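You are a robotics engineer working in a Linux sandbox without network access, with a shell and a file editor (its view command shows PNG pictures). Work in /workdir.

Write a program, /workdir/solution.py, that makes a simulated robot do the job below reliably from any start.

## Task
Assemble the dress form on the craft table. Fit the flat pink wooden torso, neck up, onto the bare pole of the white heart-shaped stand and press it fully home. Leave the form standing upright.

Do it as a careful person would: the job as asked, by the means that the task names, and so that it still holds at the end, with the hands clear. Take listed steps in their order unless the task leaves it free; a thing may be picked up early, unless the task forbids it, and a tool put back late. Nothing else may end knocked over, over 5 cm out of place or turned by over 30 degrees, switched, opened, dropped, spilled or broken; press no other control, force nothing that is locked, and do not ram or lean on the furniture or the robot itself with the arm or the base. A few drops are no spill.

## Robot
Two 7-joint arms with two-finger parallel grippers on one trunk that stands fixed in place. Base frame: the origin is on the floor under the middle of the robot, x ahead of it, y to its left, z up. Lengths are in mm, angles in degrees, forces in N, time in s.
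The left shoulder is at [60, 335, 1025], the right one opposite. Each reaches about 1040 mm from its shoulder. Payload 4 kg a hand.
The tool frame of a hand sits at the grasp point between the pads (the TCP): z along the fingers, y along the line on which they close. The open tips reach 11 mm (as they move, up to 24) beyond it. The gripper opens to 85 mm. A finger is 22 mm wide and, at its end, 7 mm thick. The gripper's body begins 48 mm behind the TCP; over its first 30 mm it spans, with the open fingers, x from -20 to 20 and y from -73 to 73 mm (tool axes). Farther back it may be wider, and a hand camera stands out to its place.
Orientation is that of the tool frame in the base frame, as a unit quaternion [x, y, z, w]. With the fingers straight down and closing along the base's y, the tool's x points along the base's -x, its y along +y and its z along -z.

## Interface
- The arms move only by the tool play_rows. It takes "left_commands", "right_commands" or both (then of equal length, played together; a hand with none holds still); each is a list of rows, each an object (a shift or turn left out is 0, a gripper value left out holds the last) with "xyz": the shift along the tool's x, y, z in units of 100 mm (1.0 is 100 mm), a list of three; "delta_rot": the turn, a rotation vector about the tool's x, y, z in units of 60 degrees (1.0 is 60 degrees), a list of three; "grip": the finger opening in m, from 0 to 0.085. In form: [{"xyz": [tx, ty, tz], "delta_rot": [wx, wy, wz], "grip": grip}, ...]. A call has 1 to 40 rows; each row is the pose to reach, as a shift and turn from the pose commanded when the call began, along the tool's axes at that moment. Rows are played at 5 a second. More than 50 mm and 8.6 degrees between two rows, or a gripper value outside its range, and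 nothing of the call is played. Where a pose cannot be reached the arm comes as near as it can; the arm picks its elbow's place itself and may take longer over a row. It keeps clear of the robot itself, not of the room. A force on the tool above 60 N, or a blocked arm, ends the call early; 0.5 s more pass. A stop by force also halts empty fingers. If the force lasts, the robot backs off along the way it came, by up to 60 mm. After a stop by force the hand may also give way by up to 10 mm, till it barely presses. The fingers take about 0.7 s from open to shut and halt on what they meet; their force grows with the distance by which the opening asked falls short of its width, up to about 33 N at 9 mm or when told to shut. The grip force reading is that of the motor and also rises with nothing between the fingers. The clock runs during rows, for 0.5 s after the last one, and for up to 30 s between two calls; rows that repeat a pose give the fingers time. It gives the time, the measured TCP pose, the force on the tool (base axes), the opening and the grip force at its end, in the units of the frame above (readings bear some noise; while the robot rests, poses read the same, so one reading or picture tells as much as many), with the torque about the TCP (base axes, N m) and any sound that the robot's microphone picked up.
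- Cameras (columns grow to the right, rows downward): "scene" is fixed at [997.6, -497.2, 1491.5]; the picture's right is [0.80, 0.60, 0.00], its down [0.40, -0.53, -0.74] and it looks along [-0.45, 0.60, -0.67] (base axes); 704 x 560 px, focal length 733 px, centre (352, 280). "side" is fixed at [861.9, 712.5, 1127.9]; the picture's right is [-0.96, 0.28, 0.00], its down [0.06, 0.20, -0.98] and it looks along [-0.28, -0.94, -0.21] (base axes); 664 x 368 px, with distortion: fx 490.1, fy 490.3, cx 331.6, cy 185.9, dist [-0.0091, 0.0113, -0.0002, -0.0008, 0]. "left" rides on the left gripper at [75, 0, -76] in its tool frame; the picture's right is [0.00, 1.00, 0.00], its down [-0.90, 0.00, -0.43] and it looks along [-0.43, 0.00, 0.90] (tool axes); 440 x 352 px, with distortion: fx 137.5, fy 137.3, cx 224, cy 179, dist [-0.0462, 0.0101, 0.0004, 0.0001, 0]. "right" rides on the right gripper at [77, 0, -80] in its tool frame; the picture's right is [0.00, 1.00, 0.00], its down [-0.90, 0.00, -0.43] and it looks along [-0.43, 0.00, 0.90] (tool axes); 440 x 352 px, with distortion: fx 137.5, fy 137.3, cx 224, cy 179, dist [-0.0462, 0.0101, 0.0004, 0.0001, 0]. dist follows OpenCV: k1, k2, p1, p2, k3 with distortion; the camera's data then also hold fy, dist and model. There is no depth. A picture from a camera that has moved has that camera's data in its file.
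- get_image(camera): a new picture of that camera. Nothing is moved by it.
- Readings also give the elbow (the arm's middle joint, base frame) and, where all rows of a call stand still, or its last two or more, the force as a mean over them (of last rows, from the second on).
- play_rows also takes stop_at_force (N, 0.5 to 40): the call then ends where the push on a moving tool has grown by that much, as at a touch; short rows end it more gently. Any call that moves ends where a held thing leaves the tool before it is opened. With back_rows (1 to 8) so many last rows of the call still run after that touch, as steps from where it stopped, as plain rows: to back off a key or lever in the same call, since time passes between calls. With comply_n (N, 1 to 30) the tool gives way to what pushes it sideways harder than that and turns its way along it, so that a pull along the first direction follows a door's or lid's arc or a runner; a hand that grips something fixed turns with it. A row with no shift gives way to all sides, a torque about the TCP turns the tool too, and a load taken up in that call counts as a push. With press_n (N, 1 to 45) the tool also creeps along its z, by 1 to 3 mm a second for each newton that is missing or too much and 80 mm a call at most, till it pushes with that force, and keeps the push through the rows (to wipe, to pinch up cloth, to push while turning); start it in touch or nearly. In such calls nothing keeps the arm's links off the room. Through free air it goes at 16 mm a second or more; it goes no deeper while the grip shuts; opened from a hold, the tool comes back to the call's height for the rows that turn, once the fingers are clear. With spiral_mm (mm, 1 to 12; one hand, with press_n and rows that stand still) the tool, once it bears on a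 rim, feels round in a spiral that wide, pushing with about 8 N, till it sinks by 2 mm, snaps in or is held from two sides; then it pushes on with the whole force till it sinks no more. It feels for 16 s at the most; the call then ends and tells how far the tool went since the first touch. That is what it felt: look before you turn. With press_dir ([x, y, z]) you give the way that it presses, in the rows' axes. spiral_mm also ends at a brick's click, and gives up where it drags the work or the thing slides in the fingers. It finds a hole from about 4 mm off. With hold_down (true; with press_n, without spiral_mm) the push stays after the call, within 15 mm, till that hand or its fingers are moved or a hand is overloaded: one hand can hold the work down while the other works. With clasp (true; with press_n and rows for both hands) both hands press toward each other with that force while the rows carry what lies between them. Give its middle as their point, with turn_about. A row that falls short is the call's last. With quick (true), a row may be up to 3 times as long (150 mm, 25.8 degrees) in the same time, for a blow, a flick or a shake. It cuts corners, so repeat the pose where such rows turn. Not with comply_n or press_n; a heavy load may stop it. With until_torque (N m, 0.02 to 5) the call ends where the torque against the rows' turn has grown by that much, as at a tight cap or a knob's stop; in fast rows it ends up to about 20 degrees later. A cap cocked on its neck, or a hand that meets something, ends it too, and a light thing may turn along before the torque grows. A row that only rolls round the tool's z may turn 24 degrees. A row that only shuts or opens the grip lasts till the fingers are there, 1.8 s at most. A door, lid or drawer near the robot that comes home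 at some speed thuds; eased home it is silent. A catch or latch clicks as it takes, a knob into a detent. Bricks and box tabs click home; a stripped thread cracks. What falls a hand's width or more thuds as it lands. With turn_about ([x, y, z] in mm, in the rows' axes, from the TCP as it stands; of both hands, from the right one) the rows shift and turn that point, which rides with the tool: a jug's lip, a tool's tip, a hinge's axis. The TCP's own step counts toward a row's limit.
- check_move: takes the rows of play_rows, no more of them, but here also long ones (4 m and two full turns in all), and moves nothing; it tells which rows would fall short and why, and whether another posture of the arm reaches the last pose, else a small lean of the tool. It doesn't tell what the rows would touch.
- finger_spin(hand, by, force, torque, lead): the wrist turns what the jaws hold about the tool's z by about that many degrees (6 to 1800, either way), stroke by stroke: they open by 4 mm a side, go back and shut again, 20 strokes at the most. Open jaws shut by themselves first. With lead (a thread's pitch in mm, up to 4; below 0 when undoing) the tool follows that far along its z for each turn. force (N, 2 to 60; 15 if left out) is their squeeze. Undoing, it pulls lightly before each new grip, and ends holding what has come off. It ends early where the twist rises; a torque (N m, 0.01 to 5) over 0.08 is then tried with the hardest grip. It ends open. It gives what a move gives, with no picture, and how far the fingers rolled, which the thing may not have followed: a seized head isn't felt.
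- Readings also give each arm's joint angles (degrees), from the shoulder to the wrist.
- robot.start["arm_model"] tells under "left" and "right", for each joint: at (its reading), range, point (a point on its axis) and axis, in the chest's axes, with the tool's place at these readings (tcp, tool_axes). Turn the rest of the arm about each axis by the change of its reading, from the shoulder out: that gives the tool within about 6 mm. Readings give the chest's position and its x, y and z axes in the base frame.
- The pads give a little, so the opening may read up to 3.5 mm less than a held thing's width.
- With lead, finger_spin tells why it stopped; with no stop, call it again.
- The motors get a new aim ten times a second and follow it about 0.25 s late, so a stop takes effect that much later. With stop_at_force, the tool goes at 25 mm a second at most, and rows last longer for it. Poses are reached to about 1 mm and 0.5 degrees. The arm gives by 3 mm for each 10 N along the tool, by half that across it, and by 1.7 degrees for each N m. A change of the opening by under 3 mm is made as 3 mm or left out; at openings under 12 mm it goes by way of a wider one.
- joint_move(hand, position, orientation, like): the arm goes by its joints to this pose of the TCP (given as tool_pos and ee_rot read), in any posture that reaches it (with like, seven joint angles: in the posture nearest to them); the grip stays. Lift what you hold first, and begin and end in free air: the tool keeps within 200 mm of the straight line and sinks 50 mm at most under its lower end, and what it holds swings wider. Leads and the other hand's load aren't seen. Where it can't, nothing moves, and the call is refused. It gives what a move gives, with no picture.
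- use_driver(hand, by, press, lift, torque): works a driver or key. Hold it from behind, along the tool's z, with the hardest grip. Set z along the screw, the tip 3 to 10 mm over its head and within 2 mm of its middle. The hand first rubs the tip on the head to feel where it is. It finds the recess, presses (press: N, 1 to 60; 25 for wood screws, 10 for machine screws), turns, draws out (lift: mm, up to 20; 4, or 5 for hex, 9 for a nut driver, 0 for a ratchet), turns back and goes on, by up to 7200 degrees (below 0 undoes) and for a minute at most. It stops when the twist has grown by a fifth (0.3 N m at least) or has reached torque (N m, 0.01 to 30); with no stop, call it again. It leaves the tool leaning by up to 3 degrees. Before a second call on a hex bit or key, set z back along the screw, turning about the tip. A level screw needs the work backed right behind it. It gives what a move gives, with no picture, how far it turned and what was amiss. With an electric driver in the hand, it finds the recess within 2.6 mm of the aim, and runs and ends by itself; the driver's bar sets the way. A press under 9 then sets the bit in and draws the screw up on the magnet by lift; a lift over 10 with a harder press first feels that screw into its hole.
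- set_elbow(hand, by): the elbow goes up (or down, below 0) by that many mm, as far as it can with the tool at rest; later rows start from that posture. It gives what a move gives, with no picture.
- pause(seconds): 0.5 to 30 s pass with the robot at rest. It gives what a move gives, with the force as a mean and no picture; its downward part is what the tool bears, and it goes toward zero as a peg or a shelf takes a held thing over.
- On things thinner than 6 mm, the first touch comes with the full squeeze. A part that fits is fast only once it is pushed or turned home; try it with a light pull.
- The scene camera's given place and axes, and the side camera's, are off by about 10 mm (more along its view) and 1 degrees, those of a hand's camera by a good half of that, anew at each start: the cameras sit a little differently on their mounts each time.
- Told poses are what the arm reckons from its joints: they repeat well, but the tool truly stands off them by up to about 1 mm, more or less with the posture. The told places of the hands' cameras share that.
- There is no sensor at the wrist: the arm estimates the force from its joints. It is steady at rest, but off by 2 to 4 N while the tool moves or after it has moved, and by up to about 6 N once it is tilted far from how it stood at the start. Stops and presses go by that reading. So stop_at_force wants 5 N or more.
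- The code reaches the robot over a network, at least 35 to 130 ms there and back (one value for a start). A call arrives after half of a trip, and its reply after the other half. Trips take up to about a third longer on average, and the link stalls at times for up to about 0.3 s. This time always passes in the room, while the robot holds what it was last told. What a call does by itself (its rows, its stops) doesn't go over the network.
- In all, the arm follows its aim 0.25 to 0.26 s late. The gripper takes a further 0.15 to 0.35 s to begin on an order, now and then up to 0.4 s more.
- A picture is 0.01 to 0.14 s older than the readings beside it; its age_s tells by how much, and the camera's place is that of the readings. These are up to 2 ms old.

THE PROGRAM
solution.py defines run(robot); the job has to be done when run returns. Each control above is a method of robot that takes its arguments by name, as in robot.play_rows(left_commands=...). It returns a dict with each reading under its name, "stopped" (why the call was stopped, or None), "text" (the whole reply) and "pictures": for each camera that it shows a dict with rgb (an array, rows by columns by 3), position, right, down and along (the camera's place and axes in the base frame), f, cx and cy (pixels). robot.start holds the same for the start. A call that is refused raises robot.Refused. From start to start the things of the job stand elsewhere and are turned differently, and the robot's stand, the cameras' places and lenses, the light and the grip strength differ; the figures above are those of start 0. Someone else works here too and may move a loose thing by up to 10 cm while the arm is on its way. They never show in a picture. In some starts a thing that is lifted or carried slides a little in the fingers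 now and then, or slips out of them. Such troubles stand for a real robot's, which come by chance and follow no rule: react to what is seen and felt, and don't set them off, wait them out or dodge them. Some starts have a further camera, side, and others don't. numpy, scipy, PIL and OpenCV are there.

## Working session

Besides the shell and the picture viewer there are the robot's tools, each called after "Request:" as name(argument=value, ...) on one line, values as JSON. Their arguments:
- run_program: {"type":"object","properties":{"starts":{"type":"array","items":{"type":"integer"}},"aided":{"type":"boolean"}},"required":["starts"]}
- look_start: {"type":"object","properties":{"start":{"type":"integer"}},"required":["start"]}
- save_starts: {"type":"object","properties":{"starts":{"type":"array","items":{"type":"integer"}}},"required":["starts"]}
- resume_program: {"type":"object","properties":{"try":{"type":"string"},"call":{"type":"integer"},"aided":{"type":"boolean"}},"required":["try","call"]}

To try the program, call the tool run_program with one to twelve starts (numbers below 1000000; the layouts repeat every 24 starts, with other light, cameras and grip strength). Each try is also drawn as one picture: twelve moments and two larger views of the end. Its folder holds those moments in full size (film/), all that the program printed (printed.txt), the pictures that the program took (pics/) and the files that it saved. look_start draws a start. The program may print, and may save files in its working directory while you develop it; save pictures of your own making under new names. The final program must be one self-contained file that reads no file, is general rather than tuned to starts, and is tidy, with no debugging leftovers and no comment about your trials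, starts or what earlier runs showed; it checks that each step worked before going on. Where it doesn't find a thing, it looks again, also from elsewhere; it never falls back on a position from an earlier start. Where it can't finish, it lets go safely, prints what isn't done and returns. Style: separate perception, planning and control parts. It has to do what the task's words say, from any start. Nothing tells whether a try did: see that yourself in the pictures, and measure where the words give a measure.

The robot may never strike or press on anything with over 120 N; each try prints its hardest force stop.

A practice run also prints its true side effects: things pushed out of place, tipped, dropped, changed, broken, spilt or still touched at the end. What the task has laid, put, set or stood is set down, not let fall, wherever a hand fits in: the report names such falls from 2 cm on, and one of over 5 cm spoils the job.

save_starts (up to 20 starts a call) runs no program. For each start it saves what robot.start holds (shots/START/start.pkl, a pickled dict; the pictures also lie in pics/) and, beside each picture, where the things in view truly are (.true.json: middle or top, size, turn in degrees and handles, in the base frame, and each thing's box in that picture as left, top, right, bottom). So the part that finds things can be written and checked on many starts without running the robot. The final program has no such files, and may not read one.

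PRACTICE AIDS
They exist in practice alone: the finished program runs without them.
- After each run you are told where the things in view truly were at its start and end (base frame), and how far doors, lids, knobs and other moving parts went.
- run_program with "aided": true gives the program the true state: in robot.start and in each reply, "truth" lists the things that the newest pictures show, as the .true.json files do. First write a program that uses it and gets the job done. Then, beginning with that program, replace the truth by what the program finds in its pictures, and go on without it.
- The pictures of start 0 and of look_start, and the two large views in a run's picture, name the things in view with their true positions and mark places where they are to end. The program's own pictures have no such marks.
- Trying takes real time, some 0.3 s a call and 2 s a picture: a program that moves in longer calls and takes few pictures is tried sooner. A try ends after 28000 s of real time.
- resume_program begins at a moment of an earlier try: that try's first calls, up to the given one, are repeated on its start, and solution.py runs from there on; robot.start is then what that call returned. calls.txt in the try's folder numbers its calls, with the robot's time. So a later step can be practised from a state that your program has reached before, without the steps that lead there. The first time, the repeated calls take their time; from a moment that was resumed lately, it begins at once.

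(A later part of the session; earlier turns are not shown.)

```bash
cd /workdir; cat src/c_planning.py src/d_control.py
```

```text
# ------------------------------------------------------------------ planning

# A way to hold the torso: where the pads lie, what they span, how wide they are on
# their way there, and how far the torso may then sit off its planned pose.
Hold = namedtuple("Hold", "place width opening doubt")
HIPS = Hold(shift(y=HIP_HEIGHT), HIP_WIDTH, 64.0, (0.3, 2, 1.5, 4, 1, 3))
FACES = Hold(shift(y=66), 2 * TORSO.high, 48.0, (2, 2, 0.15, 0.3, 0.3, 4))

STAND_POINTS = np.vstack([HEART.points[::4] + HEART.high * UP,
                          np.linspace(0, POLE_TOP, 12)[:, None] * UP])


def cheapest(options):
    return min(options, key=lambda option: option[0], default=None)


def hip_grasp(lean):
    """The tool in the lying torso's frame: across the hips, the camera at the hole's end."""
    lowest = 11 * abs(np.sin(np.radians(lean)))
    beyond = (TORSO.high - 0.5 - lowest) / np.cos(np.radians(lean))
    return (HIPS.place @ turn(z=90) @ turn(y=180 + lean)
            @ shift(x=lean / 8, z=beyond - tip_reach(HIP_WIDTH)))


def face_grasp(dip, side):
    """The tool in the torso's frame: pads on the faces, the camera at the hole's end."""
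    return FACES.place @ turn(y=90 * side) @ turn(z=-90) @ turn(y=dip) @ shift(z=-4)


def flat(middle, yaw):
    """The torso face up with its middle at this place."""
    return shift(*middle) @ turn(z=yaw) @ inverse(shift(*MIDDLES["torso"]))


def upright(place, heading, grasp):
    """The torso neck up with its hole at this place, the holding tool on this heading."""
    pose = turn(x=90)
    return shift(*place) @ turn(z=heading - bearing((pose @ grasp)[:3, 2])) @ pose


def glide(start, goal, long_way=False):
    """The pose at a share of the way as a function, the way's length and its turn and roll."""
    change = inverse(start) @ goal
    swing = unit(np.cross(UP, change[:3, 2])) * angle_between(UP, change[:3, 2])
    roll = bearing((inverse(turn(*swing)) @ change)[:, 0])
    if long_way:
        roll -= np.copysign(360, roll)

    def at(share):
        return start @ shift(*share * change[:3, 3]) @ turn(*share * swing) @ turn(z=share * roll)

    return at, np.linalg.norm(change[:3, 3]), np.hypot(np.linalg.norm(swing), roll), roll


def leg(start, goal, stride, twist=7.5, long_way=False):
    """Poses from start to goal, no farther apart than this, with a soft start and stop."""
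    at, length, angle, _ = glide(start, goal, long_way)
    count = int(np.ceil(max(length / stride, angle / twist, 1)))
    pace = np.r_[0.5, np.ones(count - 1), 0.5] if count > 2 else np.ones(count)
    return [at(share) for share in np.cumsum(pace) / pace.sum()]


class Planner:
    """Chooses grasps, places and ways that are within reach and clear of everything."""

    def __init__(self, start, scene):
        self.scene, self.shoulder, self.roll_sign = scene, {}, {}
        self.inland = None      # an x at which the torso is known to lie safely on the table
        chest = frame(np.transpose(start["chest axes"]), start["chest position"])
        for hand in HANDS:
            model = start["arm_model"][hand]
            shoulder, elbow, wrist = np.array(model["point"])[[1, 3, 5]]
            self.shoulder[hand] = apply(chest, shoulder)
            self.roll_sign[hand] = np.sign(np.dot(model["axis"][6], model["tool_axes"][2]))
        self.upper_arm, self.forearm, self.hand_length = np.linalg.norm(
            np.diff([shoulder, elbow, wrist, model["tcp"]], axis=0), axis=1)

    def wrist(self, tool):
        return tool[:3, 3] - self.hand_length * tool[:3, 2]

    def strain(self, hand, tool):
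        """Grows as the arm stretches or its wrist bends; infinite out of reach."""
        arm = self.wrist(tool) - self.shoulder[hand]
        span, bend = np.linalg.norm(arm), angle_between(arm, tool[:3, 2])
        spare = self.upper_arm + self.forearm - span
        if not 9 < spare < 440:
            return np.inf
        swivel = np.degrees(np.arccos(
            (self.forearm ** 2 + span ** 2 - self.upper_arm ** 2) / (2 * self.forearm * span)))
        return 20 / spare + (bend / 100) ** 4 if bend - swivel < 108 else np.inf

    def clearance(self, hand, tool, gap, others=True, floor=True):
        """The least room around a hand at this pose and around what it holds."""
        scene, boxes = self.scene, hand_boxes(gap)
        holder = scene.parent.get("torso")
        bodies, obstacles = [(tool, boxes)], [np.full((1, 3), 1e4)]
        if holder == hand:
            bodies.append((tool @ scene.local["torso"], TORSO_BOX))
        if scene.knows("stand"):
            obstacles.append(apply(scene.pose("stand"), STAND_POINTS))
        if others:
            other = OTHER[hand]
            obstacles.append(apply(scene.pose(other), box_points(hand_boxes(scene.gap[other]))))
            if holder in (other, "stand"):
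                obstacles.append(apply(scene.pose("torso"), TORSO.points[::3]))
        room = [box_distance(b, apply(inverse(pose), np.vstack(obstacles))) for pose, b in bodies]
        if floor:
            room += [apply(pose, box_points(b))[:, 2].min() - scene.pose("table")[2, 3]
                     for pose, b in bodies]
        return min(room)

    def routes(self, hand, start, goal, roll_joint, stride, twist):
        """Clear ways to the goal as lists of poses, the simplest first."""
        gap = self.scene.gap[hand]
        ends = [self.clearance(hand, pose, gap) for pose in (start, goal)]
        roll = glide(start, goal)[3]
        wound = abs(roll_joint + self.roll_sign[hand] * roll) > 170 and abs(roll) > 100
        detours = [(0, 0), (60, 0), (60, 60), (140, 60), (140, 160), (40, 200)]
        for long_way, (rise, back) in itertools.product((wound, not wound), detours):
            level = max(start[2, 3], goal[2, 3])
            a, b = (shift(*back * unit((self.shoulder[hand] - pose[:3, 3]) * [1, 1, 0]))
                    @ shift(z=rise and level + rise - pose[2, 3]) @ pose for pose in (start, goal))
            path = leg(a, b, stride, twist, long_way)
            if rise:
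                path = leg(start, a, stride) + path + leg(b, goal, stride)
            if all(self.clearance(hand, pose, gap) > min(20, 0.8 * min(ends))
                   and self.strain(hand, pose) < np.inf for pose in path[:-1]):
                yield path

    def drawn_in(self, hand, tool):
        """The pose, shifted toward the shoulder until the arm has some reach to spare."""
        inward = shift(*10 * unit((self.shoulder[hand] - self.wrist(tool)) * [1, 1, 0]))
        for _ in range(50):
            if np.linalg.norm(self.wrist(tool) - self.shoulder[hand]) > self.upper_arm + self.forearm - 25:
                tool = inward @ tool
        return tool

    def lookout(self, hand, place, height=300):
        """A pose from which the hand's camera, kept on its present side, sees this place."""
        heading = bearing(np.subtract(place, self.shoulder[hand][:2])) / 2
        camera_up = apply(self.scene.pose(hand), [1, 0, 0]) - self.scene.pose(hand)[:3, 3]
        tool = pointing(heading, 45) if camera_up @ [1, 0, 1] > 0.8 else pointing(heading, 60, 180)
        eye = apply(shift(*place) @ self.scene.pose("table") @ turn(z=heading), [-0.6 * height, 0, height])
        tool[:3, 3] = eye - (tool @ self.scene.mount[hand].pose)[:3, 3]
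        return self.drawn_in(hand, tool)

    def pick(self, hand, torso):
        """The best (cost, grasp) by the hips of the torso lying at this pose, or None."""
        options = []
        for lean in range(-25, 40, 5):
            tool = torso @ hip_grasp(lean)
            way = [tool @ shift(z=-back) for back in (0, 30, 60)]
            room = min(self.clearance(hand, pose, HIPS.opening, False, False) for pose in way)
            strain = max(self.strain(hand, pose) for pose in way)
            if room > 3 and strain < np.inf:
                options.append((strain + (lean / 18) ** 2 + 8 / room, hip_grasp(lean)))
        return cheapest(options)

    def viewpoints(self, viewer, holder_heading):
        """Poses (cost, tool) from which the free hand sees the torso's face over the pole."""
        top = apply(self.scene.pose("stand"), POLE_TOP * UP)
        options = []
        for skew, distance, dip in itertools.product(range(-20, 50, 5), (105, 135, 170, 210), (20, 8)):
            heading = holder_heading - SIDE[viewer] * (90 - skew)
            tool = pointing(heading, dip)
            eye = top + apply(turn(z=heading), [-distance, 0, 0.7 * distance])
            tool[:3, 3] = eye - (tool @ self.scene.mount[viewer].pose)[:3, 3]
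            cost = self.strain(viewer, tool) + abs(skew) / 15 + distance / 100 - dip / 50
            if cost < np.inf:
                options.append((cost, tool))
        return sorted(options, key=lambda option: option[0])

    def viewpoint(self, viewer, holder_heading):
        """The best of these poses that is clear of the other hand as it now stands."""
        for _, tool in self.viewpoints(viewer, holder_heading):
            if self.clearance(viewer, tool, FULLY_OPEN) > 25:
                return tool
        raise Setback("no place from which to see the hole and the pole")

    def neck_press(self, neck):
        """The hand and its pose that lay the side of the closed fingers on the neck."""
        options = []
        for hand, dip, roll in itertools.product(HANDS, (3, 10), (0, 180)):
            heading = bearing(neck - self.shoulder[hand])
            tool = (shift(*neck) @ pointing(heading, dip) @ shift(x=11, z=6 - tip_reach(0))
                    @ turn(z=roll))
            turning = angle_between(tool[:3, 0], self.scene.pose(hand)[:3, 0])
            options.append((self.strain(hand, tool) + dip / 20 + turning / 90, hand, tool))
        return cheapest(options)[1:]

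    def fitting(self, hand, grasps):
        """The best (cost, grasp, heading) for holding the torso over the pole, or None."""
        top = apply(self.scene.pose("stand"), POLE_TOP * UP)
        straight = bearing(top - self.shoulder[hand])
        options = []
        for heading in straight + np.arange(-30, 40, 10):
            views = self.viewpoints(OTHER[hand], heading)
            for penalty, grasp in grasps:
                strain = max(self.strain(hand, upright(top + rise * UP, heading, grasp) @ grasp)
                             for rise in (-HOLE_DEPTH, 25))
                if views and strain < np.inf:
                    options.append((strain + views[0][0] + penalty, grasp, heading))
        return cheapest(options)

    def roles(self, torso):
        """The best (cost, giver, grasps by hand) for a torso lying at this pose, or None."""
        options = []
        for giver in HANDS:
            taker = OTHER[giver]
            hips = self.pick(giver, torso)
            faces = self.fitting(taker, [((25 - dip) / 25, face_grasp(dip, SIDE[giver]))
                                         for dip in (25, 15, 5)])
            if hips and faces:
                options.append((hips[0] + faces[0], giver, {giver: hips[1], taker: faces[1]}))
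        return cheapest(options)

    def resting_place(self, hand):
        """A pose on the table where this hand can lay the torso and the job can go on from."""
        middle = apply(self.scene.pose("torso"), MIDDLES["torso"])
        stand = self.scene.pose("stand")[:3, 3]
        places = [np.array([self.inland + x, y, stand[2] + TORSO.high])
                  for x in (0, 25) for y in range(-240, 241, 60)]
        for place in sorted(places, key=lambda place: np.linalg.norm(place - middle)):
            pose = flat(place, 90)
            if np.linalg.norm(place - stand) > 140 and self.pick(hand, pose) and self.roles(pose):
                return pose
        return None

    def meeting(self, grasps):
        """Where the torso is held flat and low over the table while it changes hands."""
        scene = self.scene
        torso, stand = apply(scene.pose("torso"), MIDDLES["torso"]), scene.pose("stand")[:3, 3]
        options = []
        for x, y, rise, yaw in itertools.product(range(-30, 100, 20), range(-300, 301, 40),
                                                 (92, 185), range(30, 151, 15)):
            pose = flat((self.inland + x, y, stand[2] + rise), yaw)
            cost = (sum(self.strain(hand, pose @ grasp) for hand, grasp in grasps.items())
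                    + abs(x - 50) / 100 + abs(y - torso[1]) / 400 + rise / 80)
            left, right = (self.wrist(pose @ grasps[hand]) for hand in HANDS)
            if cost < np.inf and left[1] - right[1] > 220:
                options.append((cost, pose))
        for _, pose in sorted(options, key=lambda option: option[0]):
            room = [self.clearance(hand, pose @ grasp @ shift(z=-back), HIPS.opening, False, False)
                    for hand, grasp in grasps.items() for back in (0, 40, 80)]
            if min(room) > 25:
                return pose
        raise Setback("no room to pass the torso from hand to hand")


def tap_offsets():
    """Where to try for the hole: where it is seen, then on rings around that."""
    rings = ((0, 2), (0.5, 6), (0, 1), (1.0, 10))
    return [apply(turn(z=360 * k / count), [radius, 0, 0])
            for radius, count in rings for k in range(count)]


# ------------------------------------------------------------------- control

class Rig:
    """Moves the arms, takes the pictures and keeps the scene up to date."""

    MOST_ROWS, MOST_TURN = 40, 125

    def __init__(self, robot):
        self.robot, self.reply, self.sounds = robot, robot.start, []
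        self.scene = Scene(robot.start)
        self.planner = Planner(robot.start, self.scene)
        self.aim = dict(self.scene.told)        # the commanded poses, which rows start from
        self.hold = None                        # how the torso is held, if it is

    def holder(self):
        return self.scene.parent["torso"] if self.hold else None

    def note(self, reply):
        self.reply = reply
        self.scene.read(reply)
        self.sounds.append(str(reply.get("heard")))
        if self.hold and (self.scene.gap[self.holder()] < 0.6 * self.hold.width
                          or "left the tool" in str(reply["stopped"])):
            self.hold, self.aim = None, dict(self.scene.told)
            self.scene.forget("torso")
            raise Setback("the torso slipped out of the fingers")

    def force(self, hand):
        return np.array(self.reply[hand + "_wrist_force"])

    def view(self, hand):
        return self.scene.take(View(hand, self.robot.get_image(camera=hand)["pictures"][hand]))

    def steps(self, hand, path):
        """The poses as steps from the commanded pose, running on past half a turn."""
        steps = [np.zeros(6)]
        for pose in path:
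            step = to_step(inverse(self.aim[hand]) @ pose)
            other = np.r_[step[:3], step[3:] - 360 * unit(step[3:])]
            steps.append(min(step, other, key=lambda s: np.linalg.norm(s - steps[-1])))
        return np.array(steps[1:])

    @staticmethod
    def commands(hand, steps, gap=None):
        grip = {} if gap is None else {"grip": gap / 1000}
        return {hand + "_commands": [{"xyz": list(step[:3] / 100),
                                      "delta_rot": list(step[3:] / 60), **grip} for step in steps]}

    def play(self, hand, path, gap=None, pressing=False, **options):
        """Plays the poses; returns whether the hand was stopped on the way."""
        while path:
            steps = self.steps(hand, path[:self.MOST_ROWS])
            steps = steps[np.maximum.accumulate(np.linalg.norm(steps[:, 3:], axis=1)) < self.MOST_TURN]
            reply = self.robot.play_rows(**self.commands(hand, steps, gap), **options)
            self.aim[hand], path = path[len(steps) - 1], path[len(steps):]
            self.note(reply)
            lag = to_step(inverse(self.aim[hand]) @ self.scene.told[hand])
            if reply["stopped"] or (not pressing and np.abs(lag).max() > 5):
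                self.aim[hand] = self.scene.told[hand]
                return True
            if not pressing:
                trust = min(0.9, 0.3 + np.linalg.norm(steps[-1]) / 100)
                self.aim[hand] = self.aim[hand] @ to_pose(trust * lag)
        return False

    def line(self, hand, tool, stride):
        """The told poses along a straight way on which the tool truly gets to this pose."""
        return leg(self.aim[hand], self.scene.as_told(hand, tool), stride, twist=5)

    def move(self, hand, tool, stride=20.0):
        """A straight move through free air."""
        path = self.line(hand, tool, stride)
        if self.play(hand, path + path[-1:]):
            raise Setback(f"the {hand} hand did not get where it was sent")

    def push(self, hand, tool, stride=1.5):
        """A straight move that may meet something; the arm gives like a spring."""
        self.play(hand, self.line(hand, tool, stride), pressing=True)

    def touch(self, hand, tool):
        """Goes slowly toward this pose until it meets something."""
        self.play(hand, self.line(hand, tool, 2.5), pressing=True, stop_at_force=6)

    def grip(self, hand, gap):
        self.play(hand, [self.aim[hand]] * 2, gap, pressing=True)
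        return self.scene.gap[hand]

    def can_follow(self, hand, path):
        sparse = self.steps(hand, path)[::-int(np.ceil(len(path) / self.MOST_ROWS))][::-1]
        try:
            return "fall short" not in self.robot.check_move(**self.commands(hand, sparse))["text"]
        except self.robot.Refused:
            return False

    def steer(self, hand, goal, gap):
        """Follows a clear way to a told pose, if the arm's posture allows one."""
        pace = (25, 6) if self.holder() == hand else (40, 7)
        roll_joint = self.reply[hand + "_joint angles"][6]
        for path in self.planner.routes(hand, self.aim[hand], goal, roll_joint, *pace):
            if self.can_follow(hand, path):
                if not self.play(hand, path + path[-1:], gap):
                    return True
                if self.reply["stopped"]:
                    raise Setback(f"the {hand} hand met something on its way")
                break
        return False

    def swing(self, hand, goal):
        """Goes to a told pose by the joints, in whatever posture reaches it."""
        try:
            self.note(self.robot.joint_move(
                hand=hand, position=list(goal[:3, 3]),
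                orientation=list(Rotation.from_matrix(goal[:3, :3]).as_quat())))
        except self.robot.Refused:
            return False
        self.aim[hand] = self.scene.told[hand]
        return True

    def travel(self, hand, tool, gap=None):
        """Goes to a pose; if need be, the arm changes its posture well above the table."""
        goal = self.scene.as_told(hand, tool)
        if self.planner.clearance(hand, tool, self.scene.gap[hand]) < 3:
            raise Setback(f"there is no room where the {hand} hand has to go")
        if self.steer(hand, goal, gap):
            return
        high = self.scene.pose("table")[2, 3] + 290
        start, end = (self.planner.drawn_in(hand, shift(z=max(0, high - pose[2, 3])) @ pose)
                      for pose in (self.aim[hand], goal))
        self.steer(hand, start, gap)
        if not (self.aim[hand][2, 3] > high - 110 and self.swing(hand, end)
                and self.steer(hand, goal, gap)):
            raise Setback(f"the {hand} arm finds no way")
```

```bash
cd /workdir; cat src/e_task.py; cat dev/build.sh; cat dev/trace.py
```

```text
# ---------------------------------------------------------------------- task

class Job:
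    """The steps of the assembly; each checks its outcome and raises Setback if it failed."""

    PRESS_FORCE, NECK_FORCE, FIRM = 20.0, 32.0, 14.0
    SEARCH_PLACES = ((800, 170), (960, 130), (690, 140), (850, 400))
    MOST_SETBACKS, MOST_IN_A_ROW = 16, 5

    def __init__(self, robot):
        self.rig = Rig(robot)
        self.scene, self.planner = self.rig.scene, self.rig.planner
        self.grasps = {}            # by hand, for passing the torso over
        self.pressed_home = False

    def pole_top(self):
        return apply(self.scene.pose("stand"), POLE_TOP * UP)

    def torso_middle(self):
        return apply(self.scene.pose("torso"), MIDDLES["torso"])

    def hole_offset(self):
        """Where the mouth of the hole is, from the top of the pole."""
        return self.scene.pose("torso")[:3, 3] - self.pole_top()

    def grasp(self):
        """The holding tool in the torso's frame."""
        return inverse(self.scene.local["torso"])

    def look(self, hand, parts=("stand", "torso")):
        """Takes a picture; returns which of the parts it shows."""
        view = self.rig.view(hand)
        return {part for part in parts if self.scene.track(view, part)}

    def step_aside(self, hand, *places):
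        """Takes a free hand up and out of the way of work at these places."""
        side, tool = SIDE[hand], self.scene.pose(hand)
        beyond = max(side * place[1] for place in places) + 230
        if side * tool[1, 3] < beyond or tool[2, 3] < self.pole_top()[2] + 60:
            place = (min(place[0] for place in places), side * beyond)
            self.rig.travel(hand, self.planner.lookout(hand, place), FULLY_OPEN)

    # Getting the torso into the hand that fits it

    def survey(self):
        """Looks over the table from more and more places until both parts are found."""
        seen = set()
        for x, y in self.SEARCH_PLACES:
            for hand in HANDS:
                self.rig.travel(hand, self.planner.lookout(hand, (x, SIDE[hand] * y)), FULLY_OPEN)
                seen |= self.look(hand)
            if len(seen) == 2:
                return
        raise Setback("cannot find the " + " or the ".join({"stand", "torso"} - seen))

    def close_on(self, hand, hold, grasp):
        """Shuts the fingers; backs out if the torso is not between them as planned."""
        if abs(self.rig.grip(hand, 0) - hold.width) > 4:
            self.rig.grip(hand, hold.opening)
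            self.rig.move(hand, self.scene.pose(hand) @ shift(z=-70))
            raise Setback("the fingers did not close on the torso")
        self.scene.place("torso", hand, inverse(grasp), hold.doubt, hold.place)
        self.rig.hold = hold

    def hover(self, hand):
        """Comes down over the lying torso, looking again at each stop; returns the grasp."""
        for back in (110, 40, 40, 40):
            before = self.scene.pose("torso")
            plan = self.planner.pick(hand, before)
            if plan is None:
                raise Setback("the torso is out of reach")
            self.rig.travel(hand, before @ plan[1] @ shift(z=-back), HIPS.opening)
            if "torso" not in self.look(hand):
                raise Setback("the torso is not where it was")
            moved = to_step(inverse(before) @ self.scene.pose("torso"))
            if back < 50 and np.abs(moved).max() < 5:
                return plan[1]
        raise Setback("the torso does not lie still")

    def pick(self, hand):
        """Lifts the torso off the table by its hips."""
        rig, scene = self.rig, self.scene
        self.step_aside(OTHER[hand], self.torso_middle())
        grasp = self.hover(hand)
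        tool = scene.pose("torso") @ grasp
        rig.move(hand, tool @ shift(z=-14))
        rig.touch(hand, shift(z=-12) @ tool @ shift(z=-3))
        if not -11 < scene.pose(hand)[2, 3] - tool[2, 3] < 3:
            rig.move(hand, tool @ shift(z=-70))
            raise Setback("the fingers did not come down on the table")
        scene.feel_table(hand)
        growth = tip_reach(HIP_WIDTH) - tip_reach(scene.gap[hand])
        rig.move(hand, shift(z=scene.pose(hand)[2, 3] + growth - tool[2, 3]) @ tool)
        self.close_on(hand, HIPS, grasp)
        rig.move(hand, shift(z=30) @ scene.pose(hand), 12)

    def release(self, hand):
        """Lowers the hand until it or the torso rests on the table, and lets go."""
        rig, scene = self.rig, self.scene
        height = apply(scene.pose("torso"), box_points(TORSO_BOX))[:, 2].min()
        rig.touch(hand, shift(z=scene.pose("table")[2, 3] - height - 8) @ scene.pose(hand))
        opening, rig.hold = rig.hold.opening, None
        scene.forget("torso")
        rig.grip(hand, opening)
        rig.move(hand, shift(z=10) @ scene.pose(hand) @ shift(z=-80))

    def lay_down(self, hand, torso):
        """Lays the torso down by its hips, trailing its neck in case that has sagged."""
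        self.step_aside(OTHER[hand], torso[:3, 3], self.torso_middle())
        self.rig.travel(hand, torso @ shift(y=35, z=80) @ self.grasp())
        self.rig.move(hand, torso @ shift(z=12) @ self.grasp(), 6)
        self.release(hand)

    def fetch(self):
        """Finds both parts and picks the torso up, first laying it elsewhere if need be."""
        scene, planner = self.scene, self.planner
        self.survey()
        if scene.parent["torso"] == "stand":
            return
        planner.inland = planner.inland or self.torso_middle()[0]
        plan = planner.roles(scene.pose("torso"))
        if plan:
            _, giver, self.grasps = plan
            return self.pick(giver)
        for hand in HANDS:
            place = planner.pick(hand, scene.pose("torso")) and planner.resting_place(hand)
            if place is not None:
                self.pick(hand)
                return self.lay_down(hand, place)
        raise Setback("the parts are out of reach")

    def pass_over(self, hold):
        """The free hand takes the torso with this hold, then the other lets go."""
        rig, scene, giver = self.rig, self.scene, self.rig.holder()
        taker = OTHER[giver]
        grasp = self.grasps[taker]
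        meeting = self.planner.meeting({giver: self.grasp(), taker: grasp})
        self.step_aside(taker, meeting[:3, 3], self.torso_middle())
        rig.travel(giver, meeting @ self.grasp())
        scene.loosen("torso", rig.hold.doubt, rig.hold.place)
        if "torso" not in self.look(giver) and hold is FACES:
            raise Setback("the torso has turned in the fingers")
        rig.travel(taker, shift(z=60) @ meeting @ grasp @ shift(z=-100), hold.opening)
        self.look(taker, ["torso"])
        rig.travel(taker, scene.pose("torso") @ grasp @ shift(z=-55))
        rig.move(taker, scene.pose("torso") @ grasp, 12)
        self.close_on(taker, hold, grasp)
        rig.grip(giver, FULLY_OPEN)
        rig.move(giver, scene.pose(giver) @ shift(z=-70))
        self.look(giver)

    # Fitting it

    def over_pole(self, heading, rise, offset=(0, 0, 0)):
        """The tool's pose with the torso neck up, its hole this far from the pole's top."""
        return upright(self.pole_top() + rise * UP + offset, heading, self.grasp()) @ self.grasp()

    def present(self):
        """Brings the torso neck up over the pole, and the free hand's camera beside it."""
        rig, scene, holder = self.rig, self.scene, self.rig.holder()
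        viewer = OTHER[holder]
        for _ in range(4):
            plan = self.planner.fitting(holder, [(0, self.grasp())])
            if plan is None:
                raise Setback("the stand is out of reach with this grasp")
            heading, top = plan[2], self.pole_top()
            self.step_aside(viewer, top, self.torso_middle())
            above = self.over_pole(heading, 25)
            rise = max(above[2, 3] - scene.pose(holder)[2, 3], 0)
            rig.move(holder, shift(z=rise) @ scene.pose(holder), 15)
            rig.travel(holder, above)
            tool = self.planner.viewpoint(viewer, heading)
            rig.travel(viewer, shift(z=70) @ tool @ shift(z=-70), FULLY_OPEN)
            scene.loosen("stand", (2, 2, 0, 0, 0, 2))
            if not self.look(viewer, ["stand"]):
                self.seek_stand(viewer)
            elif np.linalg.norm(self.pole_top() - top) < 10:
                rig.move(viewer, tool)
                return heading
        raise Setback("the stand does not stay in its place")

    def seek_stand(self, hand):
        """Looks round the stand's last place, from high above the held torso."""
        for offset in ((0, 60), (0, -60), (-100, 0), (100, 0), (0, 200), (0, -200)):
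            tool = self.planner.lookout(hand, self.pole_top()[:2] + offset, 380)
            if self.planner.clearance(hand, tool, FULLY_OPEN) > 25:
                self.rig.travel(hand, tool)
                if self.look(hand, ["stand"]):
                    return
        raise Setback("cannot find the stand")

    def watch(self):
        """Measures the hole against the pole anew, with each hand's camera across the other's."""
        scene, holder, top = self.scene, self.rig.holder(), self.pole_top()
        scene.loosen("torso", (1.5, 1.5, 0.3, 0.1, 0.1, 2.5), FACES.place)
        scene.loosen("stand", (1.5, 1.5, 0, 0, 0, 1))
        scene.place(OTHER[holder], None, np.eye(4), (1, 1, 1, 0.3, 0.3, 0.3))
        across, along = self.rig.view(OTHER[holder]), self.rig.view(holder)
        if not scene.track(across, "stand") or np.linalg.norm(self.pole_top() - top) > 15:
            raise Setback("the stand is not where it was")
        if not scene.track(across, "torso"):
            scene.loosen("torso", (5, 5, 0, 0, 0, 12), FACES.place)
            if not scene.track(across, "torso"):
                raise Setback("the torso is not in the fingers as it was")
        for part in ("stand", "torso"):
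            scene.fit(along, part)

    def tap(self, heading, offset):
        """Lowers the torso lightly; returns whether the pole slid into the hole."""
        rig, holder = self.rig, self.rig.holder()
        rig.move(holder, self.over_pole(heading, 2.5, offset), 3)
        for depth in (3, 6, 9):
            rig.push(holder, self.over_pole(heading, -depth, offset))
            if self.hole_offset()[2] > 1.6 - depth:
                return False
        self.watch()
        return self.hole_offset()[2] < -6 and np.linalg.norm(self.hole_offset()[:2]) < 1.8

    def thread(self, heading):
        """Gets the pole into the hole, measuring before each try."""
        rig, holder = self.rig, self.rig.holder()
        self.watch()
        rig.move(holder, self.over_pole(heading, 6), 6)
        for offset in tap_offsets():
            self.watch()
            if self.tap(heading, apply(turn(z=heading), offset)):
                return
            rig.push(holder, shift(z=5 - self.hole_offset()[2]) @ self.scene.pose(holder), 3)
        raise Setback("the pole does not find the hole")

    def press(self, hand, limit):
        """Pushes straight down, firmly past the fit's snap or up to the limit; eases off."""
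        rig = self.rig
        heard, start, rest = len(rig.sounds), self.scene.pose(hand), rig.force(hand)[2]
        for travel in np.arange(12, limit + 14, 4):
            rig.push(hand, shift(z=-travel) @ start)
            self.pressed_home = any("snap" in s or "click" in s for s in rig.sounds[heard:])
            sunk = start[2, 3] - self.scene.pose(hand)[2, 3]
            force = rig.force(hand)[2] - rest
            if force > (self.FIRM if self.pressed_home else limit) or sunk > 10:
                break
        rig.push(hand, shift(z=-sunk) @ start, 4)
        return force

    def fit_torso(self):
        """Sets the torso on the pole, presses it home and lets go."""
        rig, scene, holder = self.rig, self.scene, self.rig.holder()
        heading = self.present()
        self.thread(heading)
        seated = upright(self.pole_top() - HOLE_DEPTH * UP, heading, self.grasp())
        scene.place("torso", "stand", inverse(scene.pose("stand")) @ seated, scene.SEATED_DOUBT)
        rig.hold = None
        self.press(holder, self.PRESS_FORCE)
        rig.grip(holder, FACES.opening)
        rig.move(holder, scene.pose(holder) @ shift(z=-70), 12)

    def press_neck(self):
        """Presses on the neck with the side of the closed fingers, which cannot slip off it."""
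        rig = self.rig
        neck = apply(self.scene.pose("torso"), [0, TORSO_LENGTH, 0])
        hand, tool = self.planner.neck_press(neck)
        self.step_aside(OTHER[hand], neck)
        rig.travel(hand, shift(z=20) @ tool, 0)
        rig.move(hand, shift(z=2) @ tool, 5)
        if self.press(hand, self.NECK_FORCE) > self.NECK_FORCE - 4:
            self.pressed_home = True
        rig.move(hand, shift(z=20) @ tool, 5)
        rig.move(hand, shift(z=20) @ tool @ shift(z=-90))

    def inspect(self):
        """Whether the form stands upright with the torso home on its pole."""
        scene = self.scene
        scene.loosen("stand", (2, 2, 0, 0, 0, 2))
        seen = self.look("left") | self.look("right")
        if (len(seen) < 2 or self.hole_offset()[2] > -8
                or angle_between(scene.pose("torso")[:3, 1], UP) > 8):
            scene.forget("torso")
            raise Setback("the torso is not seen on the pole")
        return self.pressed_home

    # The whole job

    def put_back(self):
        """Lays a held torso flat on the table again."""
        rig, holder = self.rig, self.rig.holder()
        if rig.hold is FACES:
            rig.move(holder, shift(z=25) @ self.scene.pose(holder), 8)
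            self.grasps = {holder: face_grasp(15, -SIDE[holder]), OTHER[holder]: hip_grasp(15)}
            self.pass_over(HIPS)
        place = self.planner.resting_place(rig.holder())
        if place is None:
            raise Setback("no place to lay the torso down")
        self.lay_down(rig.holder(), place)

    def withdraw(self):
        for hand in HANDS:
            tool = shift(z=40) @ self.scene.pose(hand) @ shift(z=-60)
            with contextlib.suppress(Setback):
                self.rig.move(hand, self.planner.drawn_in(hand, tool))

    def advance(self, setbacks_in_a_row):
        """Does the next step that the state of things calls for; returns whether all is done."""
        if self.rig.hold and setbacks_in_a_row >= 2:
            self.put_back()
        elif self.rig.hold is FACES:
            self.fit_torso()
        elif self.rig.hold is HIPS:
            self.pass_over(FACES)
        elif self.scene.parent.get("torso") != "stand":
            self.fetch()
        elif self.inspect():
            return True
        else:
            self.press_neck()
        return False

    def assemble(self):
        """Works until the form is seen assembled or the setbacks pile up; returns which."""
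        setbacks = in_a_row = 0
        for _ in range(4 * self.MOST_SETBACKS):
            try:
                if self.advance(in_a_row):
                    return True
                in_a_row = 0
            except Setback as setback:
                print("Setback:", setback)
                setbacks, in_a_row = setbacks + 1, in_a_row + 1
                if setbacks >= self.MOST_SETBACKS or in_a_row >= self.MOST_IN_A_ROW:
                    break
        return False

    def let_go(self):
        """Sets a held torso down, in a good place if there is one, and clears the hands."""
        with contextlib.suppress(Setback):
            if self.rig.hold:
                self.put_back()
        with contextlib.suppress(Setback):
            if self.rig.hold:
                self.release(self.rig.holder())
        self.withdraw()


def run(robot):
    job = Job(robot)
    done = job.assemble()
    job.let_go()
    print("The dress form is assembled." if done else
          "Not done: the torso is not pressed home on the stand's pole.")
#!/bin/bash
cd /workdir; cat src/[a-e]_*.py > solution.py; [ "$1" = final ] || cat dev/trace.py >> solution.py; python -m py_compile solution.py && wc -l solution.py


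# ======================= development tracing (not part of the final program)
import pickle, time, traceback
_run = run
np.set_printoptions(precision=2, suppress=True, linewidth=220)
class _Tap:
    def __init__(s, r):
        s._r = r; s.start = r.start; s.Refused = r.Refused; s.log = [('start', {}, r.start)]; s.t = 0; s.n = 0
    def __getattr__(s, name):
        f = getattr(s._r, name)
        def call(**kw):
            try: rep = f(**kw)
            except s.Refused as e:
                print('      REFUSED', name, e); s.log.append((name, kw, str(e))); raise
            s.log.append((name, kw, rep)); s.n += 1; s.t = rep.get('t', s.t)
            if name == 'check_move':
                if 'fall short' in rep['text']: print('      check:', rep['text'][:230].replace('\n', ' '))
            elif name != 'get_image':
                h = kw.get('hand') or ('left' if 'left_commands' in kw else 'right')
                print('   #%d t%.1f %s %s x%d' % (s.n, s.t, name[:5], h, len(kw.get(h + '_commands', []))), rep[h + '_tool_pos'], 'F', rep[h + '_wrist_force'], 'gap', rep[h + '_finger_gap'], rep[h + '_finger_force'], 'q', np.round(rep[h + '_joint angles']).astype(int).tolist(), rep.get('heard') or '', (rep['stopped'] or '')[:90])
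            for t in rep.get('truth', []) if name == 'get_image' else []:
                if t['name'][:6] in ('heart-', 'pink t'): print('        truth', t['name'][:5], t.get('centre'), t.get('yaw'), t.get('tilt'))
            return rep
        return call
_fits = []
def _plain(s): return {**vars(s), 'mount': {h: vars(m) for h, m in s.mount.items()}}
def _wrap():
    fit = Scene.fit
    def traced(s, view, part, *a, **k):
        before = s.pose(part); snap = copy.deepcopy(s)
        r = fit(s, view, part, *a, **k); T = s.pose(part)
        if not hasattr(view, 'no'): view.no = len(_T.log) - 1 - [n == 'get_image' and kw['camera'] == view.hand for n, kw, _ in _T.log[::-1]].index(True)
        _fits.append((view.no, view.hand, part, r, _plain(snap), _plain(copy.deepcopy(s))))
        if r is not None: print('      fit %d #%d %s %s %.2f' % (len(_fits) - 1, view.no, view.hand, part, r), apply(T, MIDDLES[part]), 'yaw %.1f' % bearing(T[:, 0]), 'moved', to_step(inverse(before) @ T), s.parent[part], 'table %.1f' % s.pose('table')[2, 3])
        return r
    Scene.fit = traced
    for name in [n for n in vars(Job) if callable(getattr(Job, n)) and n not in ('__init__', 'pole_top', 'hole_offset', 'over_pole', 'grasp', 'torso_middle', 'tap', 'hover', 'look', 'watch', 'advance', 'assemble', 'close_on')]:
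        def mk(f, name):
            def g(s, *a, **k):
                print('>>', name, [x for x in a if isinstance(x, (str, float, int))], 't%.1f' % _T.t)
                try: r = f(s, *a, **k)
                except Setback as e: print('<< SETBACK', name, e); raise
                return r
            return g
        setattr(Job, name, mk(getattr(Job, name), name))
    push = Rig.push
    def tpush(s, *a, **k):
        push(s, *a, **k); sc = s.scene
        if s.hold: print('        hole-pole', sc.pose('torso')[:3, 3] - apply(sc.pose('stand'), POLE_TOP * UP), 'tilt %.1f' % angle_between(sc.pose('torso')[:3, 1], UP))
    Rig.push = tpush
    watch = Job.watch
    def twatch(s):
        watch(s); g = inverse(s.scene.local['torso']); o = s.hole_offset()
        print('      WATCH off', o, 'in torso xz', (o @ s.scene.pose('torso')[:3, :3])[[0, 2]], 'grasp', g[:2, 3], 'dip %.1f' % np.degrees(np.arcsin(-g[1, 2])))
    Job.watch = twatch
    tap = Job.tap
    def ttap(s, h, o):
        r = tap(s, h, o)
        if not r: print('      MISS', s.hole_offset(), 'aimed', o)
        return r
    Job.tap = ttap
    global spot
    sp = spot
    def spot(*a, **k):
        r = sp(*a, **k); v = a[0]
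        print('      spot', v.hand, a[2], [(*np.round(apply(T, MIDDLES[a[2]])[:2]).tolist(), round(float(np.median(look_up(v.pink, v.project(apply(inverse(a[1]) @ shift(z=a[3]) @ T, inside(TORSO.points)))))), 2)) for T in r]); return r
def run(robot):
    global _T
    import sys; out = sys.stdout; sys.stdout = open('trace.txt', 'w')
    _T = _Tap(robot); _wrap()
    try: _run(_T)
    except Exception: traceback.print_exc(file=__import__('sys').stdout)
    finally:
        pickle.dump((_T.log, _fits), open('trace.pkl', 'wb'))
        print('END t', _T.t, 'calls', _T.n)
        sys.stdout.close(); sys.stdout = out; L = open('trace.txt').read().splitlines()
        print('\n'.join([l for l in L if l.startswith(('Setback', 'Not done', 'The dress', 'Traceback')) or 'Error' in l][-8:]), 'misses', sum('MISS' in l for l in L))
```

```bash
cd /workdir; ls runs | tail -12; for s in 7 8; do echo == $s; grep -E "WATCH|MISS|hole-pole|>> " runs/021_start$s/trace.txt | tail -50; done
```

```text
019_start3
019_start4
020_start1
020_start3
020_start4
020_start5
021_start3
021_start5
021_start6
021_start7
021_start8
021_start9
== 7
>> fetch [] t0.0
>> survey [] t0.0
>> pick ['left'] t7.6
>> step_aside ['right'] t7.6
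>> pass_over [] t25.2
>> step_aside ['right'] t25.2
>> fit_torso [] t49.4
>> present [] t49.4
>> step_aside ['left'] t49.4
>> thread [np.float64(40.35300740415881)] t66.2
      WATCH off [-4.36  1.37 23.61] in torso xz [-2.17 -4.01] grasp [-3.45 68.2 ] dip 25.8
      WATCH off [-0.56  0.2   5.13] in torso xz [-0.32 -0.53] grasp [-3.63 68.45] dip 25.7
        hole-pole [ 0.28  0.05 -0.85] tilt 0.2
      MISS [ 0.28  0.05 -0.85] aimed [0. 0. 0.]
        hole-pole [ 0.08 -0.25  4.65] tilt 0.2
      WATCH off [ 0.26 -0.26  4.79] in torso xz [0.05 0.37] grasp [-3.35 68.18] dip 25.7
        hole-pole [ 0.29  0.07 -0.47] tilt 0.3
      MISS [ 0.29  0.07 -0.47] aimed [0. 0. 0.]
        hole-pole [ 0.24 -0.04  4.93] tilt 0.2
      WATCH off [-0.01  0.02  4.91] in torso xz [ 0.02 -0.02] grasp [-3.3  68.19] dip 25.6
        hole-pole [ 0.45  0.63 -0.56] tilt 0.2
      MISS [ 0.45  0.63 -0.56] aimed [0.38 0.32 0.  ]
        hole-pole [0.68 1.06 4.93] tilt 0.3
      WATCH off [0.93 0.92 4.9 ] in torso xz [ 1.28 -0.1 ] grasp [-3.76 68.12] dip 25.5
        hole-pole [ 0.11  0.05 -2.51] tilt 0.1
        hole-pole [ 0.03  0.5  -6.21] tilt 0.1
        hole-pole [ 0.32  0.65 -8.81] tilt 0.1
      WATCH off [-0.    0.11 -8.85] in torso xz [ 0.08 -0.11] grasp [-3.2  68.12] dip 25.4
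>> press ['right', 20.0] t87.2
>> inspect [] t99.8
>> let_go [] t99.8
>> withdraw [] t99.8
== 8
>> fetch [] t0.0
>> survey [] t0.0
>> pick ['left'] t7.4
>> step_aside ['right'] t7.4
>> pass_over [] t24.5
>> step_aside ['right'] t24.5
>> fit_torso [] t44.6
>> present [] t44.6
>> step_aside ['left'] t44.6
>> thread [np.float64(45.94260471833916)] t61.5
      WATCH off [-0.12  0.39 24.26] in torso xz [ 0.16 -0.51] grasp [-2.04 67.89] dip 24.9
      WATCH off [0.23 0.62 5.65] in torso xz [ 0.6  -0.31] grasp [-1.73 68.19] dip 25.0
        hole-pole [ 0.37  0.16 -0.72] tilt 0.3
      MISS [ 0.37  0.16 -0.72] aimed [0. 0. 0.]
        hole-pole [ 0.76 -0.29  4.78] tilt 0.2
      WATCH off [ 0.42 -0.02  4.88] in torso xz [0.29 0.32] grasp [-1.3 68.2] dip 25.0
        hole-pole [ 0.09 -0.01 -1.  ] tilt 0.1
      MISS [ 0.09 -0.01 -1.  ] aimed [0. 0. 0.]
        hole-pole [ 0.6  -0.22  5.39] tilt 0.2
      WATCH off [ 0.42 -0.07  5.52] in torso xz [0.23 0.33] grasp [-1.57 68.27] dip 24.9
        hole-pole [ 0.71  0.07 -1.32] tilt 0.2
      MISS [ 0.71  0.07 -1.32] aimed [0.35 0.36 0.  ]
        hole-pole [ 1.36 -0.62  4.78] tilt 0.2
      WATCH off [ 1.05 -0.41  4.81] in torso xz [0.43 1.02] grasp [-1.49 68.6 ] dip 25.0
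        hole-pole [-0.32  1.1  -1.44] tilt 0.2
        hole-pole [ 0.43  1.44 -1.63] tilt 0.2
      MISS [ 0.43  1.44 -1.63] aimed [-0.14  0.48  0.  ]
        hole-pole [0.73 1.54 5.16] tilt 0.2
      WATCH off [0.03 1.37 5.29] in torso xz [ 1.   -0.95] grasp [-1.44 68.61] dip 24.6
        hole-pole [-0.16  0.21 -2.01] tilt 0.2
        hole-pole [ 0.04  0.67 -2.2 ] tilt 0.3
      MISS [ 0.04  0.67 -2.2 ] aimed [-0.49  0.12  0.  ]
        hole-pole [ 0.63 -0.08  5.29] tilt 0.1
      WATCH off [ 0.42 -0.28  5.78] in torso xz [0.04 0.5 ] grasp [-1.8  68.21] dip 23.9
        hole-pole [ 0.12 -1.28 -2.6 ] tilt 0.2
        hole-pole [-0.21 -0.55 -6.4 ] tilt 0.2
        hole-pole [-0.2  -0.42 -8.3 ] tilt 0.2
      WATCH off [ 0.04 -0.34 -8.66] in torso xz [-0.31  0.27] grasp [-1.17 68.51] dip 24.2
>> press ['right', 20.0] t91.6
>> inspect [] t102.3
>> let_go [] t102.3
>> withdraw [] t102.3
```

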